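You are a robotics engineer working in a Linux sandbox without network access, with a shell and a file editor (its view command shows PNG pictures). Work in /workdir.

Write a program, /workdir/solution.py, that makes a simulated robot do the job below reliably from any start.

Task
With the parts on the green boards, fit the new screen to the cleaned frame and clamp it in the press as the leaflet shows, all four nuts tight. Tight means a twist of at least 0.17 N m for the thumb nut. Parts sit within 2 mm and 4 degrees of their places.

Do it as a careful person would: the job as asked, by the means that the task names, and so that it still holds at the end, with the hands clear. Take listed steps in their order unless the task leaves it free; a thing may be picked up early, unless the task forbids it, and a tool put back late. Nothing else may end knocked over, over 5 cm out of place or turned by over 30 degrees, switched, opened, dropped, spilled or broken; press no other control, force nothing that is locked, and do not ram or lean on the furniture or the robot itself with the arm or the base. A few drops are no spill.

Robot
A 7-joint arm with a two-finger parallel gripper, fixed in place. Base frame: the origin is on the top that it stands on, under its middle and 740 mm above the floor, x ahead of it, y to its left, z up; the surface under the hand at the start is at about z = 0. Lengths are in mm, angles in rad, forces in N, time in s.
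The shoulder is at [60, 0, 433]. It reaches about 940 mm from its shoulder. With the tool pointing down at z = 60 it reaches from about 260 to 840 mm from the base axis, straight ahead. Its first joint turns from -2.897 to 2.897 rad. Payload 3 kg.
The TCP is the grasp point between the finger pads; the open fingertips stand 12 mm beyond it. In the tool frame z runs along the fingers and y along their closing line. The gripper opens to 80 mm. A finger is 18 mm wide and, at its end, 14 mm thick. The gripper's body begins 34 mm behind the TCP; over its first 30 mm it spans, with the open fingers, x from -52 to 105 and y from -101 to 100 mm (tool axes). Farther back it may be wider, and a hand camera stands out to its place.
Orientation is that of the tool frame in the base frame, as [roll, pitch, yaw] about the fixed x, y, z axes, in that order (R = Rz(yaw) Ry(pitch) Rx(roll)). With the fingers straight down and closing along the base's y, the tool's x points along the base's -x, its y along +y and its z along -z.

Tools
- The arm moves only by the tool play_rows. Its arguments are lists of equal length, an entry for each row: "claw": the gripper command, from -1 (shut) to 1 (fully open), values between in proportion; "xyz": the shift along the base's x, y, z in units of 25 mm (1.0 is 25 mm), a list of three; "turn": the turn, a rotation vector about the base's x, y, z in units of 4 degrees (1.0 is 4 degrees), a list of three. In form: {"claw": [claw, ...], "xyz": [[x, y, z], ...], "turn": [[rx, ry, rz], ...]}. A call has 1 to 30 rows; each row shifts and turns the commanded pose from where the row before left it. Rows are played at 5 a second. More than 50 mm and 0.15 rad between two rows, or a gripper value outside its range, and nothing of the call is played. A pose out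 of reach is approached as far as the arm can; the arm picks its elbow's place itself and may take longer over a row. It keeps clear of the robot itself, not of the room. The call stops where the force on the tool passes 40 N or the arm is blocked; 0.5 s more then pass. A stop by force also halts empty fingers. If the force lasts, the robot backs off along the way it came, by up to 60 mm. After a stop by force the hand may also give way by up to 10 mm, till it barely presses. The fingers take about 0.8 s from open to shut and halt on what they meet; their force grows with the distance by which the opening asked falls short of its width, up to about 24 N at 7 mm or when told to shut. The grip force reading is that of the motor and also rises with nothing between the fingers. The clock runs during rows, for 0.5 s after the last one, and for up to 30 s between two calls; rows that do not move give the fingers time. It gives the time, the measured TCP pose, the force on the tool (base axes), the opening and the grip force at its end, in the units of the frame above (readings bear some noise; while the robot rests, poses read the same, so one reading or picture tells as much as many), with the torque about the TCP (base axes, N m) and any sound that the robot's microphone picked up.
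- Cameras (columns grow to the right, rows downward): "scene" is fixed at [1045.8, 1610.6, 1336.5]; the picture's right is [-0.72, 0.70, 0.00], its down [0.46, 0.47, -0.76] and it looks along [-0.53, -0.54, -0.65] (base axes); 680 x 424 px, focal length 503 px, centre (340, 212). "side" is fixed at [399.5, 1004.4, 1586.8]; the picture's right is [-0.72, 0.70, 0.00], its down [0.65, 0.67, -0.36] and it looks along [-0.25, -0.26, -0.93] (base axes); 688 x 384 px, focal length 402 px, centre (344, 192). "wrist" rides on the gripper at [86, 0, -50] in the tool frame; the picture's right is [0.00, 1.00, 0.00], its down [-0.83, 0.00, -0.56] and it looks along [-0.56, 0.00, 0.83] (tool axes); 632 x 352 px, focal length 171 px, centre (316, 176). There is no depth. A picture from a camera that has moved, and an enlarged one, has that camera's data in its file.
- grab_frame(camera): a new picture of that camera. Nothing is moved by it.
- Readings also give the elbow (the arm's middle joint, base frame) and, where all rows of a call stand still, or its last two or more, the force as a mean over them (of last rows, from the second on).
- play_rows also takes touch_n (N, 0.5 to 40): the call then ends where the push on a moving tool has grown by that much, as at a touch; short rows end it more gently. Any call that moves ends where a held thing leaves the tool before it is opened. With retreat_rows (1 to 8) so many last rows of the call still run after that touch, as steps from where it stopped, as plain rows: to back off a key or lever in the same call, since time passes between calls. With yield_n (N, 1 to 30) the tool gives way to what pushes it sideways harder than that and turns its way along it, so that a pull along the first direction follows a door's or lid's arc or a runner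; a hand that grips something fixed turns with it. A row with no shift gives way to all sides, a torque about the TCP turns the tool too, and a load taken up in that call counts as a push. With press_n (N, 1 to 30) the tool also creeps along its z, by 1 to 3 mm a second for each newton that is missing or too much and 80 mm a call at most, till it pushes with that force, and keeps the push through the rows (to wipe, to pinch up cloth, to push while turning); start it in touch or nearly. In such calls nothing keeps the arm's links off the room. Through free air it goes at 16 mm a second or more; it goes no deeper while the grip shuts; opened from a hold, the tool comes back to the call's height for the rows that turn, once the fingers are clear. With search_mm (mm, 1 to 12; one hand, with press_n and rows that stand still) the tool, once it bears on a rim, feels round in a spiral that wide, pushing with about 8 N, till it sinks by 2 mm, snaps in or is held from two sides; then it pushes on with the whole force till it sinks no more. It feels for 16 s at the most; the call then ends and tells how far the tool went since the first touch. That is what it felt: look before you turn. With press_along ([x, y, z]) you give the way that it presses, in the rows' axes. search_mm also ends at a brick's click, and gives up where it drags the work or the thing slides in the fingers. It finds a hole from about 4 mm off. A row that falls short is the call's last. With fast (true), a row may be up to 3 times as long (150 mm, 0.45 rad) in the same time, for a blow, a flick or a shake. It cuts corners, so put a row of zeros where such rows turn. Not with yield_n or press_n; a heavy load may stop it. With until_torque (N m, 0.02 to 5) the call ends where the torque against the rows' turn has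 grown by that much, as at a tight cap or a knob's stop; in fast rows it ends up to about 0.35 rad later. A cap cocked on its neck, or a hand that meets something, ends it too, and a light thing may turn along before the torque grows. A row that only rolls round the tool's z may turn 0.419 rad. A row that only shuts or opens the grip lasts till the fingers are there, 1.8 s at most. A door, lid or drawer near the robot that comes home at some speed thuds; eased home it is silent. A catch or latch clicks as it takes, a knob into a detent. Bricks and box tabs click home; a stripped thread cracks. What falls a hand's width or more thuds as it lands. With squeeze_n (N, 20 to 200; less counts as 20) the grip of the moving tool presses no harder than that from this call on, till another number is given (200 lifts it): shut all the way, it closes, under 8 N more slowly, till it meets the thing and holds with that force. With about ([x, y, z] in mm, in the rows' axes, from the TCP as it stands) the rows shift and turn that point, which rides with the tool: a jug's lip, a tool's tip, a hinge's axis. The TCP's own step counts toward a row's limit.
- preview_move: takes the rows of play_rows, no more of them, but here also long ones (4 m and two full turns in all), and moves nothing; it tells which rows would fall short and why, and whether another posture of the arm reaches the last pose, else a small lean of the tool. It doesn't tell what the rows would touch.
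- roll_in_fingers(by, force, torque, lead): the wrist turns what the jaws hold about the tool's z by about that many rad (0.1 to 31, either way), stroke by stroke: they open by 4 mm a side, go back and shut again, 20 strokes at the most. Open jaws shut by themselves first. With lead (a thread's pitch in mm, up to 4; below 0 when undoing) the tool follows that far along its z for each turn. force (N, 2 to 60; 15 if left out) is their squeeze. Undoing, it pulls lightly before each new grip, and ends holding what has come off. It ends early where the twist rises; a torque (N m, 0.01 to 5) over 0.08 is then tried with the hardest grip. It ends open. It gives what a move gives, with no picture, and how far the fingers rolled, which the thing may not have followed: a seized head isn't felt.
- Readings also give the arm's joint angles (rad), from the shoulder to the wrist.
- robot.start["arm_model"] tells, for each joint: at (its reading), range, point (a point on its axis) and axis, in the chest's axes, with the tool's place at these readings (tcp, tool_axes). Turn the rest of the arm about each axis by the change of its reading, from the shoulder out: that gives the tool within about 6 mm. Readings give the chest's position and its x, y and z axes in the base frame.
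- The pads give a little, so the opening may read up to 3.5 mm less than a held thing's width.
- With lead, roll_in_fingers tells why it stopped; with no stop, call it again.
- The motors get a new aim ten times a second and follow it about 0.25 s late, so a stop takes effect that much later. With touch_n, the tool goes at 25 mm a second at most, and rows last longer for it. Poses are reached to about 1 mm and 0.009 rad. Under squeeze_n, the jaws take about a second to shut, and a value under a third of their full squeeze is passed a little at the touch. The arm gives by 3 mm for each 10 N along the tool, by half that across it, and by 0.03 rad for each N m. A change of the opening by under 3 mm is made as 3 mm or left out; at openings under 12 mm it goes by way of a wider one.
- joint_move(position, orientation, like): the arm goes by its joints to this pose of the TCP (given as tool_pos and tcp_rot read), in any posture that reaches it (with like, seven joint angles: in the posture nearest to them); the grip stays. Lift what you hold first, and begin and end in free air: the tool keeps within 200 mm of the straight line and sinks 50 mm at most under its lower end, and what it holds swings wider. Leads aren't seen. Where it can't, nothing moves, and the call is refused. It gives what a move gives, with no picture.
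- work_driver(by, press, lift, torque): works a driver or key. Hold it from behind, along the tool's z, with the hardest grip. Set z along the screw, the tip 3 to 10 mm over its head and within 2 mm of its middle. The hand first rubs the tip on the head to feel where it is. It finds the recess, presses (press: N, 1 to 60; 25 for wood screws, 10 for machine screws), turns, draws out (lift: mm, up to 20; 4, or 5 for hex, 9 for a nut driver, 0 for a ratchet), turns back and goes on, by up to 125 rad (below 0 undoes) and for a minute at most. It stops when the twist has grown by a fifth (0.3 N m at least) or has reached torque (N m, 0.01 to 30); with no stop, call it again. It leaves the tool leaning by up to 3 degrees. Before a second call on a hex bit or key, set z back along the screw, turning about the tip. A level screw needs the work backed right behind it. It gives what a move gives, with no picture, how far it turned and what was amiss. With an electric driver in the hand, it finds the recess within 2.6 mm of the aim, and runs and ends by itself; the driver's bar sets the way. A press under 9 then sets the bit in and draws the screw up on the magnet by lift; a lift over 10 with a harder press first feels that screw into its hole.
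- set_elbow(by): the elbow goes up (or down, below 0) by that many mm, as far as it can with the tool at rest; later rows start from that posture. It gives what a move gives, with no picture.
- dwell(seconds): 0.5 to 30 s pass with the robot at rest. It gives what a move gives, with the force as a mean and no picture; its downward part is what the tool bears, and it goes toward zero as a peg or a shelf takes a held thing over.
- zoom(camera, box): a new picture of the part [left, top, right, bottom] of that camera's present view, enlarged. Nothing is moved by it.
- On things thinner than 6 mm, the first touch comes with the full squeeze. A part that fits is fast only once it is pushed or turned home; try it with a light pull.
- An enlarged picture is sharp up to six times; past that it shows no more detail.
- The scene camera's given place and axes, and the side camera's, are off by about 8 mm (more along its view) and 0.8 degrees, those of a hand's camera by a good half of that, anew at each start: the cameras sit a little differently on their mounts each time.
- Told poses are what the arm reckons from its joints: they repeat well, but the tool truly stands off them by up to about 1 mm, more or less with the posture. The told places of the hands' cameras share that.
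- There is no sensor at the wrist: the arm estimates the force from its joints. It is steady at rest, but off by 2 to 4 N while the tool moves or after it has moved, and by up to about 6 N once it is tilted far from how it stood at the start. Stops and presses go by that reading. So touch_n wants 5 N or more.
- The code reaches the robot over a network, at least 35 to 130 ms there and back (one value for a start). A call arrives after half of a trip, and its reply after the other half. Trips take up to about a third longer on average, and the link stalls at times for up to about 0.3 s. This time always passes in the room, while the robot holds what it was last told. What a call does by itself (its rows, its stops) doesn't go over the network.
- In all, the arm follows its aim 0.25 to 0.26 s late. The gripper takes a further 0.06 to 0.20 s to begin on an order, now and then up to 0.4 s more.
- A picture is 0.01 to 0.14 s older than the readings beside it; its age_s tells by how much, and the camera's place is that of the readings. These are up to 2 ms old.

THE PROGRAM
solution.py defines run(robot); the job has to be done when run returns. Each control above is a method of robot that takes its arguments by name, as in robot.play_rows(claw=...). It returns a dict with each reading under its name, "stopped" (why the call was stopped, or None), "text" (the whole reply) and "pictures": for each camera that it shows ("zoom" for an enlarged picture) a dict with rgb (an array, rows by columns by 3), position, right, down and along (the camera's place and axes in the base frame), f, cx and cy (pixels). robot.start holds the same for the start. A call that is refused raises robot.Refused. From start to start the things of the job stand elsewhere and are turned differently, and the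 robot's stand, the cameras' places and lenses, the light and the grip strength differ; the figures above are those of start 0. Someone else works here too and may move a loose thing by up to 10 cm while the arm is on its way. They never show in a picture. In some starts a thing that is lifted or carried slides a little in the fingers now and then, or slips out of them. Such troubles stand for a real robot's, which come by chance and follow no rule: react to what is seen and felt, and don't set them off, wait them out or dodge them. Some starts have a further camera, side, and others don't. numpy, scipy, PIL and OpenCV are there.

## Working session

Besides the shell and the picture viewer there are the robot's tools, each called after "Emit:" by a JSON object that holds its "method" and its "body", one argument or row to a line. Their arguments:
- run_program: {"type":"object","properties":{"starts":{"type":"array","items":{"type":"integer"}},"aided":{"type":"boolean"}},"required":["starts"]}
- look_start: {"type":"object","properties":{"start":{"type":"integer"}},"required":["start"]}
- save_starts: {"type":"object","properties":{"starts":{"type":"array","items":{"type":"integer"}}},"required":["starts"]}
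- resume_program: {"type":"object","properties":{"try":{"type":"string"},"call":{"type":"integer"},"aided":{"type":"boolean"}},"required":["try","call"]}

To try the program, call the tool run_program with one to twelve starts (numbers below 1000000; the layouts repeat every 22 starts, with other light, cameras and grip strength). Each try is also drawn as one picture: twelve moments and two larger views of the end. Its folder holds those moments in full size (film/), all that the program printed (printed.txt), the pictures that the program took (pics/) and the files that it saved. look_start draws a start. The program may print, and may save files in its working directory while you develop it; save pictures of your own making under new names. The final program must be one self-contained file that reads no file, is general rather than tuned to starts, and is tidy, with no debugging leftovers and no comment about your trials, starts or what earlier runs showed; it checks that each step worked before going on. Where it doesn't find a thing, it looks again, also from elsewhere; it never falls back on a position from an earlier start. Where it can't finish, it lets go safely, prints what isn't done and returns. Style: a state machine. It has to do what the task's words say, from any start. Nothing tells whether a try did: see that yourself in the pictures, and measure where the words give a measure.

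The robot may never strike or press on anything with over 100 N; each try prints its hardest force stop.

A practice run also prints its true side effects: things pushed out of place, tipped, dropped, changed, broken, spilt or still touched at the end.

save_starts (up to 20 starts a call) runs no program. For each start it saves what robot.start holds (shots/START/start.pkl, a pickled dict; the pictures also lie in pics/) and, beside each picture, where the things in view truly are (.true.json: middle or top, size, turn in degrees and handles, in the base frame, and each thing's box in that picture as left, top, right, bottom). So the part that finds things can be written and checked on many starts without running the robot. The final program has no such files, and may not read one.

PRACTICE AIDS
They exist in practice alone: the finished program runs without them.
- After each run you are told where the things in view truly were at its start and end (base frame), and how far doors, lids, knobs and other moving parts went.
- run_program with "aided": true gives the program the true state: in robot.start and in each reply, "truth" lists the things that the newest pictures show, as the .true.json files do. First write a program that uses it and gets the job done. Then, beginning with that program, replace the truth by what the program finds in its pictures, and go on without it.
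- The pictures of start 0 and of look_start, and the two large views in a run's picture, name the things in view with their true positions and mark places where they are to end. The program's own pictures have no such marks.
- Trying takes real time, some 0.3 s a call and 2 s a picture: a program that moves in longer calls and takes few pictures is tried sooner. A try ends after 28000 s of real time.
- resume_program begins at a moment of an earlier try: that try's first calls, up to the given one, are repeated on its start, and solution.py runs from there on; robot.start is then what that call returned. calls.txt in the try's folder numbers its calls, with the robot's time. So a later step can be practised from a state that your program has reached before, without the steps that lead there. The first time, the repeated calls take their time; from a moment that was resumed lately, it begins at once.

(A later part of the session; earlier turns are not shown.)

```bash
cd /workdir; cat src/g_*.py src/h_*.py src/i_*.py
```

```text
# ----------------------------------------------------------------------------------------------
# The robot's own shape and reach.
# ----------------------------------------------------------------------------------------------

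TIP = 12.0
HAND_BOXES = [box((-32, -101, -110), (32, 101, -34)), box((-53, -35, -90), (-32, 35, -44)),
              box((32, -30, -100), (97, 30, -48)), box((97, -30, -100), (112, 30, -60)),
              box((-62, -62, -300), (62, 62, -110))]


def finger_boxes(opening, tip=TIP):
    steps = ((9, 0, 14.4, -6.5, tip), (10, 4, 20, -14, -6.5), (11, 8, 26, -34, -14))
    return [box((-x, side * (opening / 2 + inner), back), (x, side * (opening / 2 + outer), front))
            for x, inner, outer, back, front in steps for side in (1, -1)]


def finger_model(opening):
    """The edges of the fingers that the wrist camera sees, in the tool's frame."""
    lines = (((9.0, 9.39, -5.5), (9.0, 9.39, 8.2), Y, -1), ((8.87, 14.29, -5.5), (8.87, 14.29, 8.2), Y, 0),
             ((9.0, 1.5, 9.17), (9.0, 8.4, 9.17), Z, -1), ((-8.0, 1.5, -6.22), (-8.0, 7.0, -6.22), -Z, -1),
             ((9.2, 17.0, -8.63), (10.24, 23.51, -20.0), Y, 0))
    model = Model()
    for start, end, outward, contrast in lines:
        model += edge_model(np.linspace(start, end, 12), unit(np.subtract(end, start)), X, X, outward, 0, contrast)
    model += skin_model(np.linspace((9, 3, -4), (9, 7, 7), 8), X, DARK)
    model = model.at(shift(y=opening / 2))
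    return model + model.at(np.diag([1.0, -1, 1, 1]))


class Chain:
    """The arm's kinematics, for telling what is in easy reach."""

    def __init__(self, start):
        model, chest = start["arm_model"], np.array(start["chest position"])
        self.at, self.axes = np.array(model["at"]), unit(model["axis"])
        self.points = np.array(model["point"]) + chest
        self.low, self.high = np.transpose(model["range"])
        self.tool = pose(model["tcp"] + chest, Rotation.from_matrix(np.transpose(model["tool_axes"])).as_matrix())
        self.shoulder = self.points[0]

    def forward(self, joints):
        """The tool's pose and how it moves with each joint."""
        link, points, axes = np.eye(4), [], []
        rotations = Rotation.from_rotvec(self.axes * (joints - self.at)[:, None]).as_matrix()
        for rotation, point, axis in zip(rotations, self.points, self.axes):
            points.append(place(link, point))
            axes.append(link[:3, :3] @ axis)
            link = link @ pose(point - rotation @ point, rotation)
        tool = link @ self.tool
        return tool, np.c_[np.cross(axes, tool[:3, 3] - points), axes].T

    def polar(self, tool):
        """A tool pose as bearing, radius, height, the wrist's twist, and lean (three numbers)."""
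        away = tool[:3, 3] - self.shoulder
        lean = unit(np.cross(-Z, tool[:3, 2])) * np.radians(angle(-Z, tool[:3, 2]))
        yaw = heading(Rotation.from_rotvec(-lean).apply(-tool[:3, 0]))
        return np.r_[heading(away), np.hypot(*away[:2]), tool[2, 3], wrap(yaw - heading(away) - 45) + 45, lean]

    def unpolar(self, values):
        bearing, radius, height, twist = values[:4]
        position = self.shoulder * (1, 1, 0) + place(turn(Z, bearing), (radius, 0, height))
        return nudge(np.r_[position, values[4:]]) @ tool_down(bearing + twist)

    def twist_cost(self, tool):
        """Grows toward the ends of the wrist's turn, where the elbow would swing aside."""
        return max(abs(self.polar(tool)[3] - 45) - 100, 0) / 12

    def solve(self, goal):
        """Joint angles with the elbow up that hold the tool at a pose; None if it is out of reach."""
        values = self.polar(goal)
        joints = np.array([np.radians(values[0]), 0.5, 0, 2.0, 0, 0.7, -np.radians(values[3])])
        across = place(turn(Z, values[0]), Y)
        in_plane = self.unpolar(np.r_[values[:4], across * (across @ values[4:])])
        weights = np.array([1, 1, 1, 300, 300, 300])
        low, high = self.low + (0.1, 0.1, 0.1, 0.55, 0.1, 0.02, 0.15), self.high - (0.1, 0.1, 0.1, 0.02, 0.1, 0.1, 0.15)
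        for target, rounds in ((in_plane, 8), (goal, 30)):
            for _ in range(rounds):
                tool, change = self.forward(joints)
                error, change = difference(target, tool) * weights, change * weights[:, None]
                if np.linalg.norm(error) < 0.5:
                    break
                held = ((joints <= low) | (joints >= high)) * 1e4
                step = np.linalg.solve(change.T @ change + np.diag(50 + held), change.T @ error)
                joints = np.clip(joints + step * min(1, 0.4 / abs(step).max()), low, high)
        return joints if np.linalg.norm(error) < 0.5 else None


class Trouble(Exception):
    """Something didn't go as planned; the step is tried again."""


class Dropped(Trouble):
    """The held thing has left the fingers."""


class Blocked(Trouble):
    """The hand has met something where the way was thought to be free."""


class OutOfReach(Trouble):
    """There is no clear way to a place."""


class Arm:
    """Moves the tool and works the fingers. Every move starts from the measured pose."""

    def __init__(self, robot):
        self.robot, self.chain = robot, Chain(robot.start)
        self.claw, self.holding = 1.0, False
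        self.read(robot.start)

    def read(self, reply):
        self.reply = reply
        self.tool = pose(reply["tool_pos"], Rotation.from_euler("xyz", reply["tcp_rot"]).as_matrix())
        self.joints, self.opening = np.array(reply["joint angles"]), reply["opening"]
        self.force = np.array(reply["ft_force"])
        if self.holding and (self.opening < 2 or "left the" in (reply["stopped"] or "")):
            self.holding = False
            raise Dropped("the part has left the fingers")
        return reply["stopped"]

    def play(self, steps, **options):
        """Plays steps of six numbers as rows. Gives why they were stopped, if they were."""
        for first in range(0, len(steps), 30):
            rows = np.array(steps[first:first + 30])
            stopped = self.read(self.robot.play_rows(claw=[self.claw] * len(rows), xyz=(rows[:, :3] / 25).tolist(),
                                                     turn=(np.degrees(rows[:, 3:]) / 4).tolist(), **options))
            if stopped:
                return stopped
        return None

    def steps_through(self, goals, stride):
        steps, last = [], self.tool
        for goal in goals:
            step = difference(goal, last)
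            count = int(max(np.linalg.norm(step[:3]) / stride, np.linalg.norm(step[3:]) / 0.14)) + 1
            steps, last = steps + [step / count] * count, goal
        return steps

    def move(self, *goals, stride=48.0):
        """Moves through free air. If something is in the way, it backs away from that."""
        for way in (goals, goals[-1:]):
            steps = self.steps_through(way, stride)
            ends = self.tool[:3, 3] + np.cumsum(steps, 0)[:, :3]
            stopped = self.play(steps)
            if stopped:
                last = steps[np.linalg.norm(ends - self.tool[:3, 3], axis=1).argmin()]
                self.play([-last * min(1, 20 / (np.linalg.norm(last[:3]) + 1e-6))])
                raise Blocked(f"a move was {stopped}")
            miss = np.linalg.norm(self.tool[:3, 3] - goals[-1][:3, 3])
            if miss < 3:
                return
            if miss > 15:
                break
        raise Trouble("a move fell short")

    def rise(self, height, stride=48.0):
        self.move(shift(z=height) @ self.tool, stride=stride)

    def feel(self, goal, stride=1.0, touch=7.0):
        """Moves slowly until it gets there or touches something. Tells whether it touched.

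        The force is only an estimate, so a stop counts once the tool gets no farther on a second go.
        """
        for attempt in range(6):
            before = self.tool[:3, 3]
            stopped = self.play(self.steps_through([goal], stride), touch_n=touch)
            left, went = (np.linalg.norm(self.tool[:3, 3] - point) for point in (goal[:3, 3], before))
            if not stopped or left < 0.8:
                return bool(stopped) or left > 1.5
            if attempt and went < 1:
                break
            stride = min(stride, 0.7)
        return True

    def press(self, force, rows=6, **options):
        """Pushes down with a force for a while, and eases off again. Gives the tool's pose under the push."""
        self.play([np.zeros(6)] * rows, press_n=force, press_along=[0, 0, -1], **options)
        pressed = self.tool
        self.play([np.r_[0, 0, 0.3 * np.clip(self.force[2] - 1, 0, force), 0, 0, 0]])
        return pressed

    def sound(self, goal):
        """Lowers the tool until it bears on something at about a pose. Gives how far above the pose that is."""
        self.feel(shift(z=-1) @ goal, 1.0, 6.0)
        return (self.press(6) - goal)[2, 3]

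    def settle(self, goal, points, tolerance, tries=12, slack=0.5):
        """Corrects the pose until points of the tool's frame are within tolerance of their
        places sideways, and within slack in height."""
        for _ in range(tries):
            errors = place(goal, points) - place(self.tool, points)
            if np.hypot(*errors[:, :2].T).max() < tolerance and abs(errors[:, 2].mean()) < slack:
                return
            self.move(moved(self.tool, 0.8 * difference(goal, self.tool)))

    def set_opening(self, opening):
        claw, self.holding = float(np.clip(opening / 40 - 1, -1, 1)), False
        if claw != self.claw:
            self.claw = claw
            self.play([np.zeros(6)])

    def take_posture(self, goal):
        """Goes by the joints to a pose in free air, with the elbow up."""
        joints = self.chain.solve(goal)
        if joints is not None:
            orientation = Rotation.from_matrix(goal[:3, :3]).as_euler("xyz")
            self.read(self.robot.joint_move(position=goal[:3, 3].tolist(), orientation=orientation.tolist(),
                                            like=joints.tolist()))

    def raise_elbow(self):
        if abs(self.joints[2]) > 0.3:
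            self.read(self.robot.set_elbow(by=200))

    def can_follow(self, stations):
        """Asks the robot whether it could go through the stations, from where it is."""
        poses = [self.tool] + self.arcs(self.tool, stations, 200, 0.6)
        poses = [poses[int(round(i))] for i in np.linspace(0, len(poses) - 1, min(len(poses), 31))]
        rows = np.array([difference(b, a) for a, b in zip(poses, poses[1:])])
        try:
            reply = self.robot.preview_move(claw=[self.claw] * len(rows), xyz=(rows[:, :3] / 25).tolist(),
                                            turn=(np.degrees(rows[:, 3:]) / 4).tolist())
        except self.robot.Refused:
            return False
        return "fall short" not in reply["text"]

    def arcs(self, start, stations, *strides):
        return [p for a, b in zip([start] + stations, stations) for p in self.arc(a, b, *strides)]

    def arc(self, start, goal, stride=44.0, turning_stride=0.135):
        """Poses that swing round the base from start to goal, the way that the wrist can turn."""
        a, b = self.chain.polar(start), self.chain.polar(goal)
        change = abs(b - a)
        length = np.linalg.norm((np.radians(change[0]) * max(a[1], b[1]), change[1], change[2]))
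        turning = np.radians(abs((b - a)[0] + (b - a)[3])) + np.linalg.norm(change[4:])
        count = int(max(length / stride, turning / turning_stride)) + 1
        return [self.chain.unpolar(a + (b - a) * (i + 1) / count) for i in range(count)]


class Camera:
    """The wrist camera. Its true place on the hand is measured on the fingers and the press."""

    WIDE, MIDDLE = (120, 0, 512, 218), (160, 45, 472, 219)

    def __init__(self, arm):
        self.arm = arm
        self.lens = picture = arm.robot.start["pictures"]["wrist"]
        axes = Rotation.from_matrix(np.c_[picture["right"], picture["down"], picture["along"]]).as_matrix()
        self.mount = inverse(arm.tool) @ pose(picture["position"], axes)
        self.white = white_of(picture)
        self.finger_views = []

    def view(self, picture):
        return View(picture, self.arm.tool @ self.mount, self.arm.tool, self.white)

    def zoom(self, bounds):
        return self.view(self.arm.robot.zoom(camera="wrist", box=[float(b) for b in bounds])["pictures"]["zoom"])

    def shoot(self, points):
        """An enlarged picture that holds the given points."""
        whole = self.view(self.lens)
        pixels = np.clip(whole.project(np.asarray(points)), 0, whole.size)
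        shape = whole.size / whole.size[0]
        size = shape * np.clip((np.ptp(pixels, axis=0) / shape).max(), whole.size[0] / 6, whole.size[0])
        corner = np.clip((pixels.min(0) + pixels.max(0) - size) / 2, 0, whole.size - size)
        return self.zoom(np.r_[corner, corner + size])

    def shoot_around(self, middle, radius):
        return self.shoot(middle + radius * np.array([X, -X, Y, -Y]) @ self.arm.tool[:3, :3].T)

    def look_at_fingers(self):
        """Keeps a picture of the empty fingers, and sets the camera's place by it."""
        fingers = finger_model(self.arm.opening)
        view = self.shoot(place(self.arm.tool, fingers.edges[:, POINT] * (1, 1.25, 1.6)))
        view.camera, view.tool, where = self.mount, np.eye(4), np.eye(4)
        if not self.finger_views:
            front = pose((9, 0, 0), np.c_[Y, Z, X])
            where = search(fingers.at(inverse(front)), [view], front, [np.eye(4)], (14, 18, 18), 1.0)[0][1] @ inverse(front)
        where, _ = fit(fingers, where, [view], (2, 1.5, 1, 0.7, 0.5), (30, 30, 30, 0.005, 0.005, 0.005))
        self.mount = inverse(where) @ self.mount
        self.finger_views.append((view, fingers))

    def calibrate(self, model, where, views, reaches):
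        """Fits the camera's place and the pose of a level thing together. Gives that pose."""
        for reach in reaches:
            matrix, pull = np.diag([0.01, 0.01, 0.01, 10, 10, 10, 0.01, 0.01, 0.01, 1e9, 1e9, 10]), np.zeros(12)
            for view, thing, moves in [(v, model.at(where), 1) for v in views] + [(*f, 0) for f in self.finger_views]:
                view.camera = view.tool @ self.mount
                points, planes, errors, weights = edge_equations(view, thing, reach if moves else 0.5)
                own = -lever(place(inverse(view.tool), points), planes @ view.tool[:3, :3], self.mount[:3, 3])
                change = np.c_[own, moves * lever(points, planes, where[:3, 3])]
                weights = weights * (min(view.scale(where[:3, 3]) / 2, 1) ** 2 if moves else 10)
                matrix += change.T @ (change * weights[:, None])
                pull -= change.T @ (weights * errors)
            step = np.linalg.solve(matrix, pull)
            self.mount, where = moved(self.mount, step[:6]), upright(moved(where, step[6:]))
        for view in views:
            view.camera = view.tool @ self.mount
        return where


# ----------------------------------------------------------------------------------------------
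# What stands on the bench, as points, and ways through the room that keep clear of it.
# ----------------------------------------------------------------------------------------------

STAND = box((-215, -145, 65), (155, 220, 105))


def thinned(points, cell):
    return points[np.unique(np.round(points / cell), axis=0, return_index=True)[1]]


def near(points, middle, radius):
    return points[np.hypot(*(points - middle)[:, :2].T) < radius]


def agreed(clouds, radius):
    """The points that the relief of another view bears out."""
    trees = [cKDTree(cloud) for cloud in clouds]
    kept = []
    for cloud in clouds:
        near = sum(np.isfinite(tree.query(cloud, [3], distance_upper_bound=radius)[0][:, 0]) for tree in trees)
        kept.append(cloud[near >= 2])
    return np.vstack(kept)


def clusters(points, gap):
    """The points in groups that lie more than a gap apart."""
    pairs = cKDTree(points).query_pairs(gap, output_type="ndarray")
    links = coo_matrix((np.ones(len(pairs)), pairs.T), (len(points),) * 2)
    count, labels = connected_components(links, directed=False)
    return [points[labels == label] for label in range(count)]


def tall_things(points):
    """The outsides of leaflets and other large things, closed down to the bench."""
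    hulls = [np.zeros((0, 3))]
    points = thinned(points[(points[:, 2] > 28) & (distance_to(points, [STAND]) > 25)], 5)
    for group in clusters(points, 12):
        if (group[:, 2] > 80).sum() > 100:
            hull = ConvexHull(np.vstack([group, group * (1, 1, 0)]), qhull_options="QJ")
            low, high = hull.min_bound - 20, hull.max_bound + 20
            cells = np.mgrid[low[0]:high[0]:7, low[1]:high[1]:7, 20:high[2]:7].reshape(3, -1).T
            outside = np.full(len(cells), -np.inf)
            for face in hull.equations:
                outside = np.maximum(outside, cells @ face[:3] + face[3])
            hulls.append(cells[abs(outside) < 5])
    return np.vstack(hulls)


def back_wall(press, things):
    """The wall that runs along the bench, taken to be close behind the things that stand on it."""
    behind = place(inverse(press), things)[:, 1].min(initial=-300) - 45
    return place(press, grid(np.arange(-700, 600, 20), np.arange(20, 760, 20), behind).reshape(-1, 3)[:, [0, 2, 1]])


def box_skin(middle, half, step):
    outline = rectangle(2 * half[0], 2 * half[1])
    return place(middle, (wall(outline, -half[2], half[2], step) + patch(outline, half[2], step)).skin[:, POINT])


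def robot_skin(shoulder):
    """The stand and the arm's foot."""
    return np.vstack([box_skin(*STAND, 8), wall(circle(150, shoulder[:2]), 105, shoulder[2] + 70, 12).skin[:, POINT]])


def lowest(tool, boxes):
    return min(place(tool, middle[:3, 3])[2] - abs(tool[2, :3] @ middle[:3, :3]) @ half for middle, half in boxes)


def clearance(tool, boxes, points, limit):
    """How far boxes of the tool's frame are from the bench and from points, up to a limit."""
    bottom = lowest(tool, boxes)
    local = place(inverse(tool), points[points[:, 2] > bottom - limit])
    result = min(bottom, limit)
    for middle, half in boxes:
        near = local[(abs(local - middle[:3, 3]) < abs(middle[:3, :3]) @ half + limit).all(1)]
        result = distance_to(near, [(middle, half)]).min(initial=result)
    return result
```

```bash
cd /workdir; cat src/j_*.py src/k_*.py
```

```text
class Scout:
    """Looks at the bench, keeps its map, and takes the hand from place to place."""

    HEADROOM = 60.0

    def __init__(self, arm, camera):
        self.arm, self.camera = arm, camera
        self.press = self.frame = None
        self.tall = robot_skin(arm.chain.shoulder)
        self.low = np.zeros((0, 3))
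        self.fitted = []
        self.surveys = []

    def press_points(self):
        """The press with all that has been fitted to it."""
        return np.vstack([place(self.press, PRESS_POINTS)] + [place(where, part.points) for part, where in self.fitted])

    def over(self, tool, height):
        """Two poses over a pose: the same, raised as far toward a height as the arm can, and one to
        swing from. That one keeps off the base, and doesn't lean where the wrist would flip."""
        chain = self.arm.chain
        values = chain.polar(tool)
        raised = [shift(z=rise) @ tool for rise in np.linspace(max(height - tool[2, 3], 0), 0, 6)]
        first = raised[0] if values[1] > 330 else next((p for p in raised if chain.solve(p) is not None), tool)
        values[1:3] = np.maximum(values[1:3], (300, height))
        values[4:] *= values[1] > 640
        return [first, chain.unpolar(values)]

    def way(self, start, goal, boxes, margin=10.0):
        """The stations of the lowest clear way between two poses; None if there is none."""
        ends = [start, goal, self.over(start, 0)[1], self.over(goal, 0)[1]]
        headroom = self.HEADROOM + 10 * any(part is PLATE for part, _ in self.fitted)
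        base = max(p[2, 3] - lowest(p, boxes) for p in ends) + headroom
        room = min(clearance(p, boxes, self.tall, margin) for p in (start, goal)) - 3
        for height in np.arange(max(base, min(start[2, 3], goal[2, 3])), 480, 30):
            stations = self.over(start, height) + self.over(goal, height)[::-1]
            if all(clearance(p, boxes, self.tall, margin) >= room for p in self.arm.arcs(start, stations, 15)):
                return stations + [goal]
        return None

    def can_visit(self, goals, boxes):
        """Whether there is a clear way through the goals that the arm can follow."""
        ways = [self.way(before, goal, boxes) for before, goal in zip([self.arm.tool] + goals, goals)]
        return None not in ways and self.arm.can_follow(sum(ways, []))

    def hand(self, load=()):
        return HAND_BOXES + finger_boxes(self.arm.opening) + list(load)

    def travel(self, goal, load=(), opening=None):
        """Goes up, across and down to a pose. The fingers may be set to an opening on top."""
        arm = self.arm
        stations = self.way(arm.tool, goal, self.hand(load))
        if stations is None:
            raise OutOfReach("there is no clear way")
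        if stations[0][2, 3] > arm.tool[2, 3] + 3:
            arm.move(stations[0])
        poses = [arm.tool] + arm.arcs(arm.tool, stations[1:-1])
        arm.move(*[p for last, p in zip(poses, poses[1:]) if abs(difference(p, last)).max() > 0.02] or stations[-2:-1])
        arm.raise_elbow()
        if opening is not None:
            arm.set_opening(opening)
        if not load:
            if stations[-2][2, 3] > goal[2, 3] + 1:
                arm.move(goal, stride=30)
        elif arm.feel(goal, 5, 8):
            raise Trouble("something is in the way")

    def eye_at(self, point, yaw, pitch):
        """The tool's pose that has the camera at a point."""
        turned = tool_down(yaw, pitch)
        return shift(*(point - place(turned, self.camera.mount[:3, 3]))) @ turned

    def find_press(self):
        arm, camera = self.arm, self.camera
        arm.rise(max(400 - arm.tool[2, 3], 0))
        first = arm.chain.polar(arm.tool)[0]
        for bearing in sorted((first, 0, 60, -60, 120, -120), key=lambda b: abs(b - first)):
            arm.take_posture(arm.chain.unpolar(np.r_[bearing, 450, 430, 0, 0, 0, 0]) @ turn(Y, 12))
            view = camera.zoom((60, 0, 572, 212))
            below = pose((*view.eye[:2], 12)) @ turn(Z, bearing) @ shift(x=120)
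            for _, guess in search(PRESS, [view], below, leans([Z], range(0, 360, 5)), (330, 550, 0), 5.0, 3):
                close = camera.shoot_around(guess[:3, 3], 125)
                turns = leans([Z], np.r_[-8:9:2, 172:189:2])
                _, guess = search(PRESS, [close], guess, turns, (16, 16, 6), 2.0)[0]
                where, score = fit(PRESS, guess, [close], (4, 3, 2, 1.5, 1), (30, 30, 5, 0.003, 0.003, 1))
                if score > 0.4:
                    self.press = upright(where)
                    return
        raise Trouble("the press isn't to be seen")

    def overhead(self, eye, pitch):
        """A clear and reachable pose near the one that has the camera at a point; None if there is none."""
        tool = self.eye_at(eye, heading(-self.press[:3, 1]), pitch)
        away = (tool[:3, 3] - self.arm.chain.shoulder) * (1, 1, 0)
        tool = shift(*(unit(away) * np.clip(np.linalg.norm(away), 300, 760) - away)) @ tool
        for _ in range(12):
            if self.arm.chain.solve(tool) is None:
                tool = shift(*(unit(away) * (20 if np.linalg.norm(away) < 450 else -20))) @ tool
            elif clearance(tool, self.hand(), self.tall, 20) < 20:
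                tool = shift(z=30) @ tool
            else:
                return tool
        return None

    def pictures_from(self, eyes, pitch, bounds):
        views = []
        for tool in (self.overhead(eye, pitch) for eye in eyes):
            if tool is None or any(np.linalg.norm((tool - view.tool)[:3, 3]) < 40 for view in views):
                continue
            poses = self.arm.arc(self.arm.tool, tool)
            if views and all(clearance(p, self.hand(), self.tall, 15) >= 15 for p in poses):
                self.arm.move(*poses)
            else:
                self.travel(tool)
            views.append(self.camera.zoom(bounds))
        return views

    def fly_over(self, middle, columns, rows, height):
        spots = [(x, y, height) for i, y in enumerate(rows) for x in columns[::(-1) ** i]]
        eyes = place(pose(np.multiply(middle, (1, 1, 0)), self.press[:3, :3]), spots)
        return self.pictures_from(eyes, 25, self.camera.MIDDLE)

    def survey_bench(self, aside=0):
        """Flies over the whole bench and maps it. The first time, it also notes what stands tall."""
        views = self.fly_over(self.press[:3, 3] + aside, (-340, -160, 20, 200), (280, 140, 0, -140), 420)
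        if not self.surveys:
            eyes = place(self.press, ((-60, 60, 420), (-130, 60, 460), (-130, 130, 410), (-200, 60, 420)))
            fronts = self.pictures_from(eyes, -18, self.camera.WIDE)
            self.press = self.camera.calibrate(PRESS, self.press, views + fronts, (6, 4, 3, 2, 1.5))
            things = tall_things(agreed(relief(fronts, np.arange(-10, 310, 4.0), 2), 6))
            self.tall = np.vstack([self.tall, things, back_wall(self.press, things)])
        self.surveys.append(Survey(views, self.press[:3, 3], 620, bool(self.surveys)))
        self.low = thinned(agreed(self.surveys[-1].clouds, 3), 2)
        keep('survey', views, low=self.low, tall=self.tall, press=self.press, args=(self.press[:3, 3], 620, len(self.surveys) > 1)); say('survey', len(views))  #D

    def survey_around(self, middle, reach=170):
        """Looks over a part of the bench from lower down, and maps it anew."""
        views = self.fly_over(middle + 35 * self.press[:3, 1], (-90, 0, 90), (90, 0, -90), 250)
        if len(views) > 2:
            self.surveys.append(Survey(views, middle, reach, True))
            fresh = near(thinned(agreed(self.surveys[-1].clouds, 2.5), 2), middle, reach)
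            self.low = np.vstack([self.low[np.hypot(*(self.low - middle)[:, :2].T) > reach], fresh])
            keep('around', views, args=(middle, reach, True)); say('around', middle, len(views))  #D

    def viewpoints(self, target, height, yaws=()):
        """Three clear and reachable poses from which the camera sees a point from different sides."""
        arm, boxes = self.arm, self.hand()
        now = heading(-arm.tool[:3, 0])
        patterns = ((0, ((-0.55, 0.4), (-0.55, -0.4), (0.03, 0))), (15, ((-0.45, 0.4), (-0.45, -0.4), (0.25, 0))),
                    (-20, ((-1.1, 0.35), (-1.1, -0.35), (-0.5, 0))))
        options = []
        for yaw, (pitch, offsets), aside, scale in itertools.product(
                yaws if len(yaws) else now + np.arange(0, 360, 30), patterns, (0, 0.45, -0.45), (1, 1.25, 1.6, 2.2)):
            eyes = [target + place(turn(Z, yaw), (x, y + aside, 1)) * height * scale for x, y in offsets]
            tools = [self.eye_at(eye, yaw, pitch) for eye in eyes]
            cost = abs(wrap(yaw - now)) / 120 + abs(pitch) / 5 + 3 * abs(aside) + 6 * (scale - 1)
            options.append((cost + max(map(arm.chain.twist_cost, tools)), eyes, tools))
        for _, eyes, tools in sorted(options, key=lambda option: option[0]):
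            if (all(clearance(shift(z=rise) @ tool, boxes, self.tall, 15) >= 15 for tool in tools for rise in (0, 50, 100))
                    and all(cKDTree(np.linspace(eye, target + 15 * Z, 40)).query(self.tall)[0].min() > 10 for eye in eyes)
                    and all(arm.chain.solve(tool) is not None for tool in tools)):
                tools.sort(key=lambda tool: np.linalg.norm((tool - arm.tool)[:3, 3]))
                if self.can_visit(tools, boxes):
                    return tools
        raise OutOfReach("there is no place to look from")

    def inspect(self, target, large, yaws=()):
        """Three close pictures of a place, for a large part or a small one."""
        views = []
        for tool in self.viewpoints(target, 190 if large else 160, yaws):
            self.travel(tool)
            views.append(self.camera.shoot_around(target, 95 if large else 45))
        return views

    def measure_press(self):
        middle, camera = self.press[:3, 3], self.camera
        views = self.inspect(middle, True, [heading(-self.press[:3, 1]) + a for a in (0, 20, -20)])
        self.arm.set_opening(30)
        camera.look_at_fingers()
        self.arm.set_opening(80)
        views += self.inspect(middle, True, [heading(self.press[:3, 0]) + a for a in (0, 20, -20)])
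        self.press = camera.calibrate(PRESS, self.press, views, (3, 2, 1.5, 1, 0.8, 0.6, 0.6))

    def forget(self, part, where):
        self.low = self.low[distance_to(self.low, [part.box(where)]) > 9]

    def free_spots(self, radius, wish, taken):
        """Places on the bench, the nearest to a wish first, with nothing within a radius of them.
        taken: points that are known to belong to things."""
        extents = [np.percentile(place(inverse(self.press), points), (2, 98), axis=0)
                   for points in (self.surveys[0].bare_top(), self.low[abs(self.low[:, 2]) < 4])]
        low, high = np.min(extents, (0, 1)), np.max(extents, (0, 1))
        inset = radius + 15
        spots = place(self.press, grid(*(np.arange(a + inset, b - inset, 12) for a, b in zip(low[:2], high[:2]))))
        spots = spots.reshape(-1, 3) * (1, 1, 0)
        things = np.vstack([self.low[self.low[:, 2] > 2.5], self.press_points(), self.tall, taken])
        room = cKDTree(things[:, :2]).query(spots[:, :2])[0] - radius
        plain = cKDTree(self.low[:, :2]).query(spots[:, :2])[0] - radius
        away = np.hypot(*(spots - self.arm.chain.shoulder)[:, :2].T)
        cost = np.linalg.norm(spots - wish, axis=1) + 4 * np.clip(25 - room, 0, None) + 4 * np.clip(-plain, 0, None)
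        cost += 2 * np.maximum(abs(away - 540) - 80, 0)
        fine = (room > 0) & (away > 330) & (away < 740)
        return spots[fine][np.argsort(cost[fine])]


# ----------------------------------------------------------------------------------------------
# Grips: how a part may be held so that it can be both taken up and set down.
# ----------------------------------------------------------------------------------------------

PLAY = 1.8


class Grip:
    """A way to hold a part: hold is the tool's pose in the part's frame, and gap is how far from
    the part the open fingers are."""

    def __init__(self, part, hold, width, gap, cost):
        self.part, self.hold, self.width, self.gap, self.cost = part, hold, width, gap, cost

    def load(self):
        """The part's box in the tool's frame."""
        return [self.part.box(inverse(self.hold))]

    def fingers(self, gap=None):
        """The room that the fingers take as they shut on the part from a gap away, or let it go."""
        shut, opened = finger_boxes(self.width + 1), finger_boxes(self.width + 2 * (gap or self.gap))
        return [(pose((a + b)[:3, 3] / 2), half + abs(a - b)[:3, 3] / 2) for (a, half), (b, _) in zip(shut, opened)]


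def pad_places(part, breadth, pitch):
    """Places of the TCP beside a face of a part, for a hand pitched against it, with their costs."""
    bottom, top = part.body[2:]
    half = breadth / 2 if part.folds and part is not PLATE else 3.0
    face = grid(np.linspace(-half, half, 41), np.linspace(bottom, top, 21))[..., [0, 2, 1]].reshape(-1, 3)
    face = place(turn(Y, -180 - pitch), face)
    wanted = min(2 * half, 18) * min(part.bite, top - bottom) / (2 * half * (top - bottom))
    offsets = (0, 10, -10, 20, -20, 32, -32) if half > 40 else (0, 2, -2, 4, -4, 6.5, -6.5)
    for offset in face[:, 0].mean() + np.array(offsets):
        beside = face[abs(face[:, 0] - offset) <= 9]
        for bite in part.bite * np.array([0.6, 0.8, 1, 1.25, 1.6]):
            depth = beside[:, 2].min(initial=1e3) + bite - TIP
            covered = beside[(beside[:, 2] < depth + TIP) & (beside[:, 2] > depth - 6.5)]
            share = len(covered) / len(face) / wanted
            if share > 0.25:
                aside = abs(covered[:, 0].mean() - face[:, 0].mean()) / (15 if half > 40 else 3)
                cost = 2.5 * abs(np.log(share)) + 0.5 * abs(np.log(bite / part.bite)) + aside
                yield (offset, 0, depth), cost + abs(covered[:, 0].mean() - offset) / 6


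def grips(part, where):
    """All ways to hold a part from above."""
    found = []
    yaws = (0, 180) if part.large else (0, 90, 180, 270)
    if not part.folds or part is PLATE:
        yaws = heading(where[2, :2]) + np.arange(0, 360, 15)
    places = {}
    for yaw in yaws:
        faced = where @ turn(Z, yaw)
        roll, plumb = abs(90 - angle(faced[:3, 1], Z)), np.degrees(np.arctan2(faced[2, 0], faced[2, 2]))
        breadth, width = part.body[:2] if round(yaw) % 180 == 0 else part.body[1::-1]
        pitches = (0, 8, -8, 16, -16, 26, -26) if abs(plumb) < 12 else np.arange(-180, 180, 7.5)
        for pitch in pitches:
            lean = wrap(pitch - plumb)
            if roll < 28 and -42 < lean < 56:
                if (breadth, pitch) not in places:
                    places[breadth, pitch] = list(pad_places(part, breadth, pitch))
                for position, cost in places[breadth, pitch]:
                    hold = tool_down(yaw, pitch) @ shift(*position)
                    cost += (abs(lean) + 2 * roll) / 25
                    found += [Grip(part, hold, width, 4, cost), Grip(part, hold, width, 2, cost + 1)]
    return found


def rough_grips(part, where):
    """Ways to seize a small level part askew, so that it turns as the fingers shut."""
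    found = []
    if part.folds and not part.large and tilt(where) < 12:
        for yaw in (yaw for yaw in range(0, 360, 15) if 0 < abs(wrap(yaw, 90)) < (20 if part is STOP else 50)):
            width = np.ptp(place(turn(Z, -yaw), part.points)[:, 1])
            for (position, cost), pitch in ((p, pitch) for pitch in (0, 16, -16) for p in pad_places(part, min(part.body[:2]), pitch)):
                cost += 4 + abs(wrap(yaw, 90)) / 20 + abs(pitch) / 25
                found.append(Grip(part, tool_down(yaw, pitch) @ shift(*position), width, 2, cost))
    return found


def crowding(tool, boxes, points, margin):
    """How much points get in the way of boxes of the tool's frame."""
    local = place(inverse(tool), points[points[:, 2] > lowest(tool, boxes) - margin])
    return np.clip(1 - distance_to(local, boxes) / margin, 0, 2).sum()


class Berth:
    """Where a part is to be set down: the poses that will do with their costs, the level on which
    the fingers would land, the points that they must keep clear of, how far the part may drop, and
    how far the hand may lean."""

    def __init__(self, poses, floor, points, drop, lean):
        self.poses, self.floor, self.drop, self.lean = poses, floor, drop, lean
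        self.points = near(points, poses[0][1][:3, 3], 75)


def bench_berth(grip, where, spot):
    """A berth on the bench, in which a part that lies anyhow is as nearly upright as may be."""
    part, axis = grip.part, grip.hold[:3, 1]
    side = np.sign(np.cross(Z, where[:3, 2]) @ where[:3, :3] @ axis + 1e-9)
    poses = []
    for rest, beyond, yaw in itertools.product(part.rests, (0, 9, 18), range(0, 360, 45)):
        topples = part is STOP and rest == 0 and tilt(where) > 20
        if rest + beyond <= tilt(where) + 4 * (not beyond) and not topples:
            turned = turn(Z, yaw) @ turn(axis, side * (rest + beyond))
            lying = shift(*spot[:2], spot[2] - place(turned, part.points)[:, 2].min()) @ turned
            poses.append((rest / 10 + beyond / 8, lying))
    return Berth(poses or [(0, pose(spot - Z * part.low[2]))], spot[2] + 0.3, np.zeros((0, 3)), 0.5, 60)


class Planner:
    """Chooses grips."""

    def __init__(self, scout):
        self.scout, self.chain = scout, scout.arm.chain

    def strain(self, tool, points):
        """How awkward a pose is for the hand's body and for the arm; inf if it can't be taken."""
        if lowest(tool, HAND_BOXES) < 7 or clearance(shift(z=30) @ tool, HAND_BOXES, self.scout.tall, 8) < 8:
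            return np.inf
        crowded = crowding(tool, HAND_BOXES, points, 6)
        if crowded > 12:
            return np.inf
        postures = [self.chain.solve(shift(z=rise) @ tool) for rise in (0, 50)]
        if any(joints is None for joints in postures):
            return np.inf
        wrist = max(abs(joints[4]) for joints in postures)
        return crowded / 4 + 2 * max(wrist - 1, 0) + self.chain.twist_cost(tool) / 2

    def shortfall(self, grip, tool, berth):
        """How far above its berth a part is when the fingers can go no lower."""
        fingers = grip.fingers(PLAY)
        least = max(berth.floor + 0.3 - lowest(tool, fingers), 0)
        for rise in np.arange(least, berth.drop + 0.01, 0.5):
            if clearance(shift(z=rise) @ tool, fingers, berth.points, 0.3) >= 0.3:
                return rise
        return np.inf

    def choose(self, options, where, points, berths, barred=()):
        """The best of some grips on a part amid points, and the pose in which to set it down; None if
        there is none. berths gives the berth for a grip. Tool poses like the barred ones are avoided."""
        if not options:
            return None
        part = options[0].part
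        bottom = place(where, part.points)[:, 2].min()
        floor = max(bottom, 0) + 0.6 if bottom < 8 else bottom - 2
        points = near(points, where[:3, 3], 160)
        points = points[(distance_to(points, [part.box(where)]) > 2.5) & (points[:, 2] > min(bottom, 5) + 2)]
        solid_points = near(self.scout.press_points(), where[:3, 3], 160)
        close, solid_close = (near(cloud, where[:3, 3], 75) for cloud in (points, solid_points))
        best, choice, known = np.inf, None, {}
        for grip in sorted(options, key=lambda grip: grip.cost):
            if grip.cost >= best:
                break
            tool, fingers = where @ grip.hold, grip.fingers()
            if lowest(tool, fingers) < floor or clearance(tool, fingers, solid_close, 0.3) < 0.3:
                continue
            cost = grip.cost + min(crowding(tool, fingers, close, 1.5) / 4, 8)
            cost += 3 * sum(abs(tool[:3, 1] @ other[:3, 1]) > 0.9 for other in barred)
            cost += 3 * sum(abs(difference(tool, other)[3:]).max() < 0.1 for other in barred)
            cost += self.strain(tool, np.vstack([points, solid_points])) if cost < best else 0
            berth = berths(grip) if cost < best else None
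            for extra, goal in berth.poses if berth else ():
                key = np.round(goal @ grip.hold, 2).tobytes() + bytes([int(grip.width)])
                if key not in known and cost + extra < best:
                    known[key] = self.awkwardness(grip, goal @ grip.hold, berth)
                if cost + extra + known.get(key, np.inf) < best:
                    best, choice = cost + extra + known[key], (grip, goal)
        if choice: say('plan', part.name, 'cost %.1f' % best, 'w', choice[0].width, 'gap', choice[0].gap, choice[0].hold[:3, 3], 'lean %.0f %.0f' % tuple(angle((w @ choice[0].hold)[:3, 2], -Z) for w in (where, choice[1])))  #D
        return choice

    def resting(self, grip, where, points):
        """The pose in which the shut fingers rest on top of a part, upright if there is room for that."""
        sides = (np.arange(-size, size + 1) / 2 for size in grip.part.body[:2])
        face = place(where, grid(*sides, grip.part.high[2]).reshape(-1, 3))
        leaning = where @ grip.hold
        plumb = shift(*place(leaning, (0, 0, TIP))) @ tool_down(heading(leaning[:3, 1]) - 90)
        solid_points = self.scout.press_points()
        for tool in (plumb, leaning):
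            local = place(inverse(tool), face)
            tool = tool @ shift(z=local[(abs(local[:, :2]) < (9, 14)).all(1), 2].min(initial=50) - TIP)
            if clearance(tool, finger_boxes(0), solid_points, 1) >= 1 and self.strain(tool, np.vstack([points, solid_points])) < 6:
                break
        return tool

    def twister(self, where):
        """An upright grip on a nut that is on its stud."""
        holds = [tool_down(yaw) @ shift(z=NUT.bite - NUT.body[3] - TIP) for yaw in range(0, 360, 30)]
        points = self.scout.press_points()
        return Grip(NUT, min(holds, key=lambda hold: self.strain(where @ hold, points)), NUT.body[1], 4, 0)

    def awkwardness(self, grip, tool, berth):
        lean = angle(tool[:3, 2], -Z)
        rise = self.shortfall(grip, tool, berth) if lean < berth.lean else np.inf
        if rise == np.inf:
            return rise
        points = np.vstack([near(self.scout.low, tool[:3, 3], 160), berth.points])
        return lean / 15 + 2 * rise / max(berth.drop, 1) + self.strain(shift(z=rise) @ tool, points)
```

```bash
cd /workdir; cat src/l_*.py src/m_*.py
```

```text
# ----------------------------------------------------------------------------------------------
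# Finding loose parts, and checking fitted ones.
# ----------------------------------------------------------------------------------------------

def take_note(notes, part):
    """Takes the oldest note on a kind of part from a list; None if there is none."""
    index = next((i for i, (other, _) in enumerate(notes) if other is part), None)
    return None if index is None else notes.pop(index)[1]


class Finder:
    """Follows leads to loose parts, and looks anew when the leads run out."""

    CREDIBLE, CERTAIN = 0.33, 0.48

    def __init__(self, scout):
        self.scout = scout
        self.left, self.lost, self.missed, self.searched, self.strangers = [], [], [], [], []
        self.strayed = set()

    def leads(self, part):
        """The hunches that haven't been followed up since they were had, the best first."""
        known = [where[:3, 3] for other, where in self.scout.fitted + self.strangers if other is part]
        surveys = self.scout.surveys[:1 if part.home and part not in self.strayed else None]
        result = []
        for age, survey in enumerate(surveys):
            stale = known + [point for other, point, since in self.searched if other is part and since > age]
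            result += [(score + survey.bias(where), where) for score, where in survey.hunches(part)
                       if all(np.hypot(*(where[:3, 3] - point)[:2]) > 4 + 0.5 * part.radius for point in stale)]
        return sorted(result, key=lambda lead: -lead[0])

    def on_press(self):
        """The small parts that seem to lie on the press. Each is noted as left there."""
        found = []
        for part in (STOP, READER, SLEEVE, NUT):
            for _, where in self.leads(part)[:sum(other is part for other, _, _ in STEPS)]:
                if (abs(place(inverse(self.scout.press), where[:3, 3])[:2]) < PRESS_OUTLINE.max(0)).all():
                    found.append(part)
                    self.left.append((part, where))
        return found

    def left_points(self):
        """Points of the parts that have been set down on the bench."""
        return np.vstack([np.zeros((0, 3))] + [place(where, part.points) for part, where in self.left])

    def lose(self, part, point):
        """Notes that a part is astray somewhere near a point."""
        self.lost.append((part, point * (1, 1, 0)))
        self.strayed.add(part)

    def examine(self, part, point):
        """Looks closely for a part near a point. Gives its pose and the points around it, or None."""
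        self.searched.append((part, point, len(self.scout.surveys)))
        yaws = ()
        for needed in (self.CERTAIN, self.CREDIBLE):
            views = self.scout.inspect(point, part.large, yaws)
            where, belief = recognise(part, views, point)
            say('examine', part.name, point, '->', where[:3, 3], 'tilt %.0f belief %.2f' % (tilt(where), belief), truth_of(part, where))  #D
            keep('look ' + part.name, views, where=where, point=point)  #D
            if belief < 0.7 * self.CREDIBLE:
                return None
            if self.foreign(part, where, views):
                self.strangers.append((part, pose(point)))
                return None
            if belief >= needed:
                self.searched.append((part, where[:3, 3], len(self.scout.surveys)))
                return where, thinned(agreed(relief(views, np.arange(-4, 50, 1.0), 2), 1.5), 1.5)
            point, yaws = where[:3, 3], heading(-self.scout.arm.tool[:3, 0]) + np.arange(60, 301, 30)
        return None

    def foreign(self, part, where, views):
        """Whether what was seen is fitted already, or is a look-alike: a sleeve, or a part on a blue board."""
        if any(other is part and np.linalg.norm((where - seat)[:3, 3]) < 6 for other, seat in self.scout.fitted):
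            return True
        if part.home is None:
            return False
        if part is SELFIE and recognise(SLEEVE, views, where[:3, 3] - 5 * Z)[1] > credence(part, where, views):
            return True
        around = place(where, part.home.skin[:, POINT])[None]
        return np.mean([likeness(view.sample(view.project(around)), BLUE).mean() for view in views]) > 0.5

    def find(self, part):
        """The pose of a loose part of a kind and the points around it."""
        scout, misses = self.scout, 0
        while misses < 18:
            strangers = len(self.strangers)
            score, where = np.inf, take_note(self.left, part)
            if where is None:
                if misses in (2, 5, 13) and any(other is part for other, _ in self.missed):
                    self.lose(part, take_note(self.missed, part))
                astray = take_note(self.lost, part)
                if astray is not None:
                    scout.survey_around(astray)
                if misses in (8, 15) or not self.leads(part):
                    scout.survey_bench(45 * place(turn(Z, 100 * len(scout.surveys)), X))
                score, where = next(iter(self.leads(part)), (0.0, None))
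                say('leads', part.name, [round(float(s), 2) for s, _ in self.leads(part)[:7]])  #D
            if where is None:
                break
            try:
                sighting = self.examine(part, where[:3, 3])
            except OutOfReach:
                sighting = None
            if sighting is not None:
                return sighting
            if score == np.inf:
                self.lose(part, where[:3, 3])
            elif len(self.strangers) > strangers:
                continue
            else:
                self.missed.append((part, where[:3, 3]))
            misses += 1
        raise Trouble(f"no {part.name} is to be found")

    def measure(self, part, seat):
        """The pose of a part that should be in its seat, and whether it is."""
        views = self.scout.inspect(seat[:3, 3], part.large)
        boxes = [(seat @ shift(z=-1.5), np.array([12, 12, 2.5]))] if part.tiny else []
        leeway = (3, 3, 1, 0.002, 0.002, 0.1) if part.tiny else (3, 3, 3, 0.1, 0.1, 0.1)
        where, _ = fit(part.model, seat, views, (2, 1.5, 1, 0.8, 0.6), leeway, boxes)
        belief = credence(part, where, views, boxes)
        error = difference(inverse(seat) @ where, np.eye(4))
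        say('check', part.name, error * S6, 'belief %.2f' % belief, truth_of(part, seat))  #D
        keep('check ' + part.name, views, where=where, seat=seat)  #D
        turned = np.degrees(np.linalg.norm(error[3:6 if part.folds else 5]))
        placed = np.hypot(*error[:2]) < (3 if part.thin else 2) and abs(error[2]) < (2.5 if part.thin else 1.8)
        return where, belief > 0.24 and placed and turned < (3 if part.large else 8)


# ----------------------------------------------------------------------------------------------
# Handling parts.
# ----------------------------------------------------------------------------------------------

class Hands:
    """Takes parts up, sets them down, presses them home, and screws nuts on."""

    SEEN_TIP = 9.2
    REACHES = (2, 1.5, 1, 0.8, 0.6, 0.4)
    CORNERS = ((50, 16.5), (-50, -16.5))
    TWIST = 0.28

    def __init__(self, scout, planner):
        self.scout, self.planner, self.arm, self.camera = scout, planner, scout.arm, scout.camera

    def fingers(self, tool):
        """The boxes by which the fingers hide things."""
        return [(tool @ middle, half) for middle, half in finger_boxes(self.arm.opening, self.SEEN_TIP)]

    def look_again(self, part, where, limit):
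        """The pose of a part at a known height, from the hand's present place. It must be near where it was seen."""
        view, boxes = self.camera.shoot(place(where, 1.3 * part.points)), self.fingers(self.arm.tool)
        seen, _ = fit(part.model, where, [view], (limit, *self.REACHES), (3, 3, 0.05, 0.002, 0.002, 0.05), boxes)
        belief = credence(part, seen, [view], boxes)
        say('  pre', difference(seen, where)[[0, 1, 5]] * (1, 1, 57.3), 'belief %.2f' % belief, truth_of(part, seen))  #D
        keep('pre ' + part.name, [view], where=seen)  #D
        if belief < 0.18 or np.linalg.norm((seen - where)[:3, 3]) > limit:
            raise Trouble(f"the {part.name} isn't where it was")
        return seen

    def gauge(self, grip, where, points):
        """Learns the height of a thin part by touching its top, and gives its pose."""
        arm, hover, resting = self.arm, self.arm.tool, self.planner.resting(grip, where, points)
        arm.set_opening(0)
        arm.move(shift(z=5) @ resting)
        height = arm.sound(resting)
        say('  gauge %.2f' % height, 'lean %.0f' % angle(resting[:3, 2], -Z), truth_of(grip.part, where))  #D
        arm.move(hover)
        arm.set_opening(grip.width + 2 * grip.gap)
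        if abs(height) > 2.5:
            raise Trouble(f"the {grip.part.name} isn't felt where it was seen")
        return self.look_again(grip.part, shift(z=height) @ where, 2.5)

    def reach_for(self, grip, where):
        """Goes down until a part is between the open fingers."""
        arm, tool = self.arm, where @ grip.hold
        depth = TIP - place(inverse(grip.hold), grip.part.points)[:, 2].min()
        tips = [(x, 0, TIP) for x in (-9, 9)]
        above = tool @ shift(z=-min(depth, 2 * grip.part.bite) - 2.5)
        arm.move(above)
        arm.settle(above, tips, grip.gap / 5, 4, 1)
        if not arm.feel(tool, 1.5):
            arm.settle(tool, tips, 0.7, 8 if grip.part.thin else 3, 0.3)
        say('  at', place(inverse(tool), arm.tool[:3, 3]), arm.force)  #D
        if place(inverse(arm.tool), tool[:3, 3])[2] > 0.45 * grip.part.bite:
            raise Trouble(f"the fingers didn't get down beside the {grip.part.name}")

    def shut_on(self, grip, where):
        arm = self.arm
        arm.set_opening(0)
        say('  shut', arm.opening, place(inverse(where @ grip.hold), arm.tool[:3, 3]), arm.force)  #D
        if not max(min(*grip.part.body[:2], grip.width) - 4.5, 4) < arm.opening < grip.width + 1.5:
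            raise Trouble(f"the fingers didn't shut on the {grip.part.name}")
        offset = place(inverse(where @ grip.hold), arm.tool[:3, 3]) * (1, 0, 1)
        grip.hold, arm.holding = grip.hold @ shift(*offset), True

    def regard(self, grip):
        """Measures how the part sits in the fingers, in which it may have slid. Gives the picture."""
        part, held = grip.part, inverse(grip.hold)
        view = self.camera.shoot(place(self.arm.tool @ held, 1.5 * part.points))
        back = self.camera.mount[:3, 3] - held[:3, 3]
        frame = shift(*held[:3, 3]) @ turn(Y, np.degrees(np.arctan2(back[0], back[2])))
        local, start, boxes = view.within(self.arm.tool @ frame), inverse(frame) @ held, self.fingers(inverse(frame))
        if not part.tiny:
            start = self.slid(part, start, local, boxes)
        seen, share = fit(part.model, start, [local], self.REACHES, (1, 0.5, 0.15, 0.01, 0.03, 0.01), boxes)
        say('  hand', difference(frame @ seen, held) * S6, 'share %.2f' % share, truth_of(part, self.arm.tool @ frame @ seen))  #D
        keep('hand ' + part.name, [view], where=self.arm.tool @ frame @ seen, hold=grip.hold, opening=self.arm.opening, mount=self.camera.mount)  #D
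        if share < 0.15:
            raise Trouble(f"the {part.name} has shifted in the fingers")
        grip.hold = inverse(frame @ seen)
        return view

    def slid(self, part, held, view, boxes):
        """The pose to which a held part has slid between the pads, if it clearly has. The view is
        told in a frame whose z points to the camera and whose y is the fingers' closing line."""
        step, span = np.clip(part.radius / 25, 0.5, 2), min(part.radius / 2, 14)
        turns = [lean @ held for lean in leans([Y], range(-24, 25, 6))]
        guesses = [held] + [guess for _, guess in search(part.model, [view], np.eye(4), turns, (span, step, span), step, 2)]
        poses = [fit(part.model, guess, [view], self.REACHES, (3, 0.5, 3, 0.05, 0.2, 0.02), boxes)[0] for guess in guesses]
        beliefs = [credence(part, where, [view], boxes) for where in poses]
        best = poses[np.argmax(beliefs) if max(beliefs) > 1.2 * beliefs[0] else 0]
        slide = difference(best, held)
        say('  slide', slide * S6, np.round(100 * np.array(beliefs)).astype(int))  #D
        return best if np.linalg.norm(slide[:3]) > 1.7 or abs(slide[4]) > 0.06 else held

    def sight(self, view, grip, seat):
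        """A seat in the frame, put right by a picture that shows the frame behind the held part."""
        frame = self.scout.frame
        boxes = self.fingers(self.arm.tool) + [(self.arm.tool @ middle, half) for middle, half in grip.load()]
        seen, share = fit(FRAME.model, frame, [view], self.REACHES, (3, 3, 0.02, 0.001, 0.001, 0.01), boxes)
        say('  sight', difference(inverse(frame) @ seen, np.eye(4))[[0, 1, 5]] * (1, 1, 57.3), '%.2f' % share)  #D
        return seen @ inverse(frame) @ seat if share > 0.3 else seat

    def miss(self, grip, goal):
        """How far the held part is from a pose."""
        return (self.arm.tool @ inverse(grip.hold) - goal)[:3, 3]

    def aim(self, grip, goal, height):
        """Brings the held part exactly over a pose."""
        part = grip.part
        ends = place(inverse(grip.hold), [part.low, np.r_[part.high[:2], part.low[2]]])
        self.arm.settle(shift(z=height) @ goal @ grip.hold, ends, 0.35, 10)

    def set_down(self, grip, goal):
        """Carries the part to a place on the bench and lowers it until it lands."""
        self.scout.travel(shift(z=10) @ goal @ grip.hold, grip.load())
        self.arm.feel(shift(z=-2) @ goal @ grip.hold, 1.0, 6.0)
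        say('  down', self.miss(grip, goal), self.arm.force)  #D

    def insert(self, grip, planned, berth):
        """Carries the part to its seat and lowers it as far as the fingers can go."""
        arm, part = self.arm, grip.part
        self.scout.travel(shift(z=part.entry + 7) @ planned @ grip.hold, grip.load())
        for attempt in range(4):
            view = self.regard(grip)
            seat = self.sight(view, grip, planned) if part.thin else planned
            if angle((seat @ grip.hold)[:3, 2], -Z) > berth.lean + 4:
                raise Trouble(f"the {part.name} has turned in the fingers")
            least = part.entry - 2 if part is NUT else min(self.planner.shortfall(grip, seat @ grip.hold, berth), part.drop)
            self.aim(grip, seat, max(part.entry, least) + 1.5)
            say('  above', difference(inverse(seat) @ arm.tool @ inverse(grip.hold), np.eye(4)) * S6, 'least %.1f' % least)  #D
            touched = arm.feel(shift(z=least - 1) @ seat @ grip.hold, 1.5 if part.entry > 12 else 0.7, 6.0)
            say('  down', touched, difference(inverse(seat) @ arm.tool @ inverse(grip.hold), np.eye(4)) * S6, arm.force)  #D
            if self.miss(grip, seat)[2] > least + 1.3 and not part.thin:
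                arm.press(10, 10, search_mm=2.5)
                say('  search', difference(inverse(seat) @ arm.tool @ inverse(grip.hold), np.eye(4)) * S6, arm.force)  #D
            miss = self.miss(grip, seat)
            if miss[2] < max(least, part.entry * part.thin) + 1.5 and not (part.thin and np.hypot(*miss[:2]) > 0.7 + 0.2 * attempt):
                if part is STOP:
                    arm.press(12)
                return
            arm.rise(part.entry + 7 - miss[2], 15)
        raise Trouble(f"the {part.name} doesn't go into its place")

    def let_go(self):
        arm = self.arm
        arm.set_opening(arm.opening + 2 * PLAY + 1.5)
        arm.move(arm.tool @ shift(z=-15), stride=8)

    def land_thumb(self, point, level):
        """Sets the shut fingers down over a point in the frame, clear of its rim. Gives the pose
        that they would have on a level above its floor, and how far above that they have landed."""
        spot = self.scout.frame @ shift(*np.clip(point, *self.CORNERS[::-1]), FRAME_FLOOR + level + TIP)
        tools = [spot @ tool_down(yaw) for yaw in (90, -90)]
        points = self.scout.press_points()
        tool = min(tools, key=lambda tool: self.planner.strain(tool, points) + angle(tool[:3, 0], self.arm.tool[:3, 0]) / 100)
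        self.scout.travel(shift(z=9) @ tool, opening=0)
        self.arm.settle(shift(z=9) @ tool, [(0, 0, TIP)], 1.0, 3, 2)
        height = self.arm.sound(tool)
        say('  thumb', point, '%.2f' % height)  #D
        return tool, height

    def gauge_frame(self):
        """The frame's pose, with the height and the slope that the fingers feel on its floor."""
        heights = []
        for corner in self.CORNERS:
            heights.append(self.land_thumb(corner, 0)[1])
            self.arm.rise(10)
        across = np.r_[np.subtract(*self.CORNERS), 0]
        slope = np.degrees((heights[0] - heights[1]) / np.linalg.norm(across))
        return self.scout.frame @ shift(z=np.mean(heights)) @ turn(np.cross(across, Z), slope)

    def press_home(self, part, seat):
        """Presses a thin part into its place with the shut fingers. Tells whether it lies flush then."""
        middle = place(inverse(self.scout.frame), seat[:3, 3])
        level, flush = max(middle[2] + part.high[2] - FRAME_FLOOR, 0), True
        for point in self.CORNERS if part.large else [middle[:2]]:
            tool, height = self.land_thumb(point, level)
            for force in (9, 12, 15):
                if 0.6 < height < 4.8:
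                    height = (self.arm.press(force, 10, search_mm=3) - tool)[2, 3]
                    say('  rub', force, '%.2f' % height, self.arm.reply['text'].split('\n')[-1][:150])  #D
            flush &= height <= 0.6
            self.arm.rise(10)
        return flush

    def screw_down(self):
        """Turns the nut between the fingers until it is tight. Tells whether it got so."""
        arm, tight = self.arm, False
        arm.holding = False
        for _ in range(5):
            stopped = arm.read(arm.robot.roll_in_fingers(by=31, force=15, torque=self.TWIST, lead=1.0))
            say('  roll', arm.tool[:3, 3], arm.opening, [l for l in arm.reply['text'].split('\n') if l.startswith(('fingers', 'stro', 'stop'))])  #D
            tight = "torque asked for" in (stopped or "")
            if tight:
                break
        arm.claw = arm.opening / 40 - 1
        arm.move(arm.tool @ shift(z=-15), stride=8)
        return tight
```

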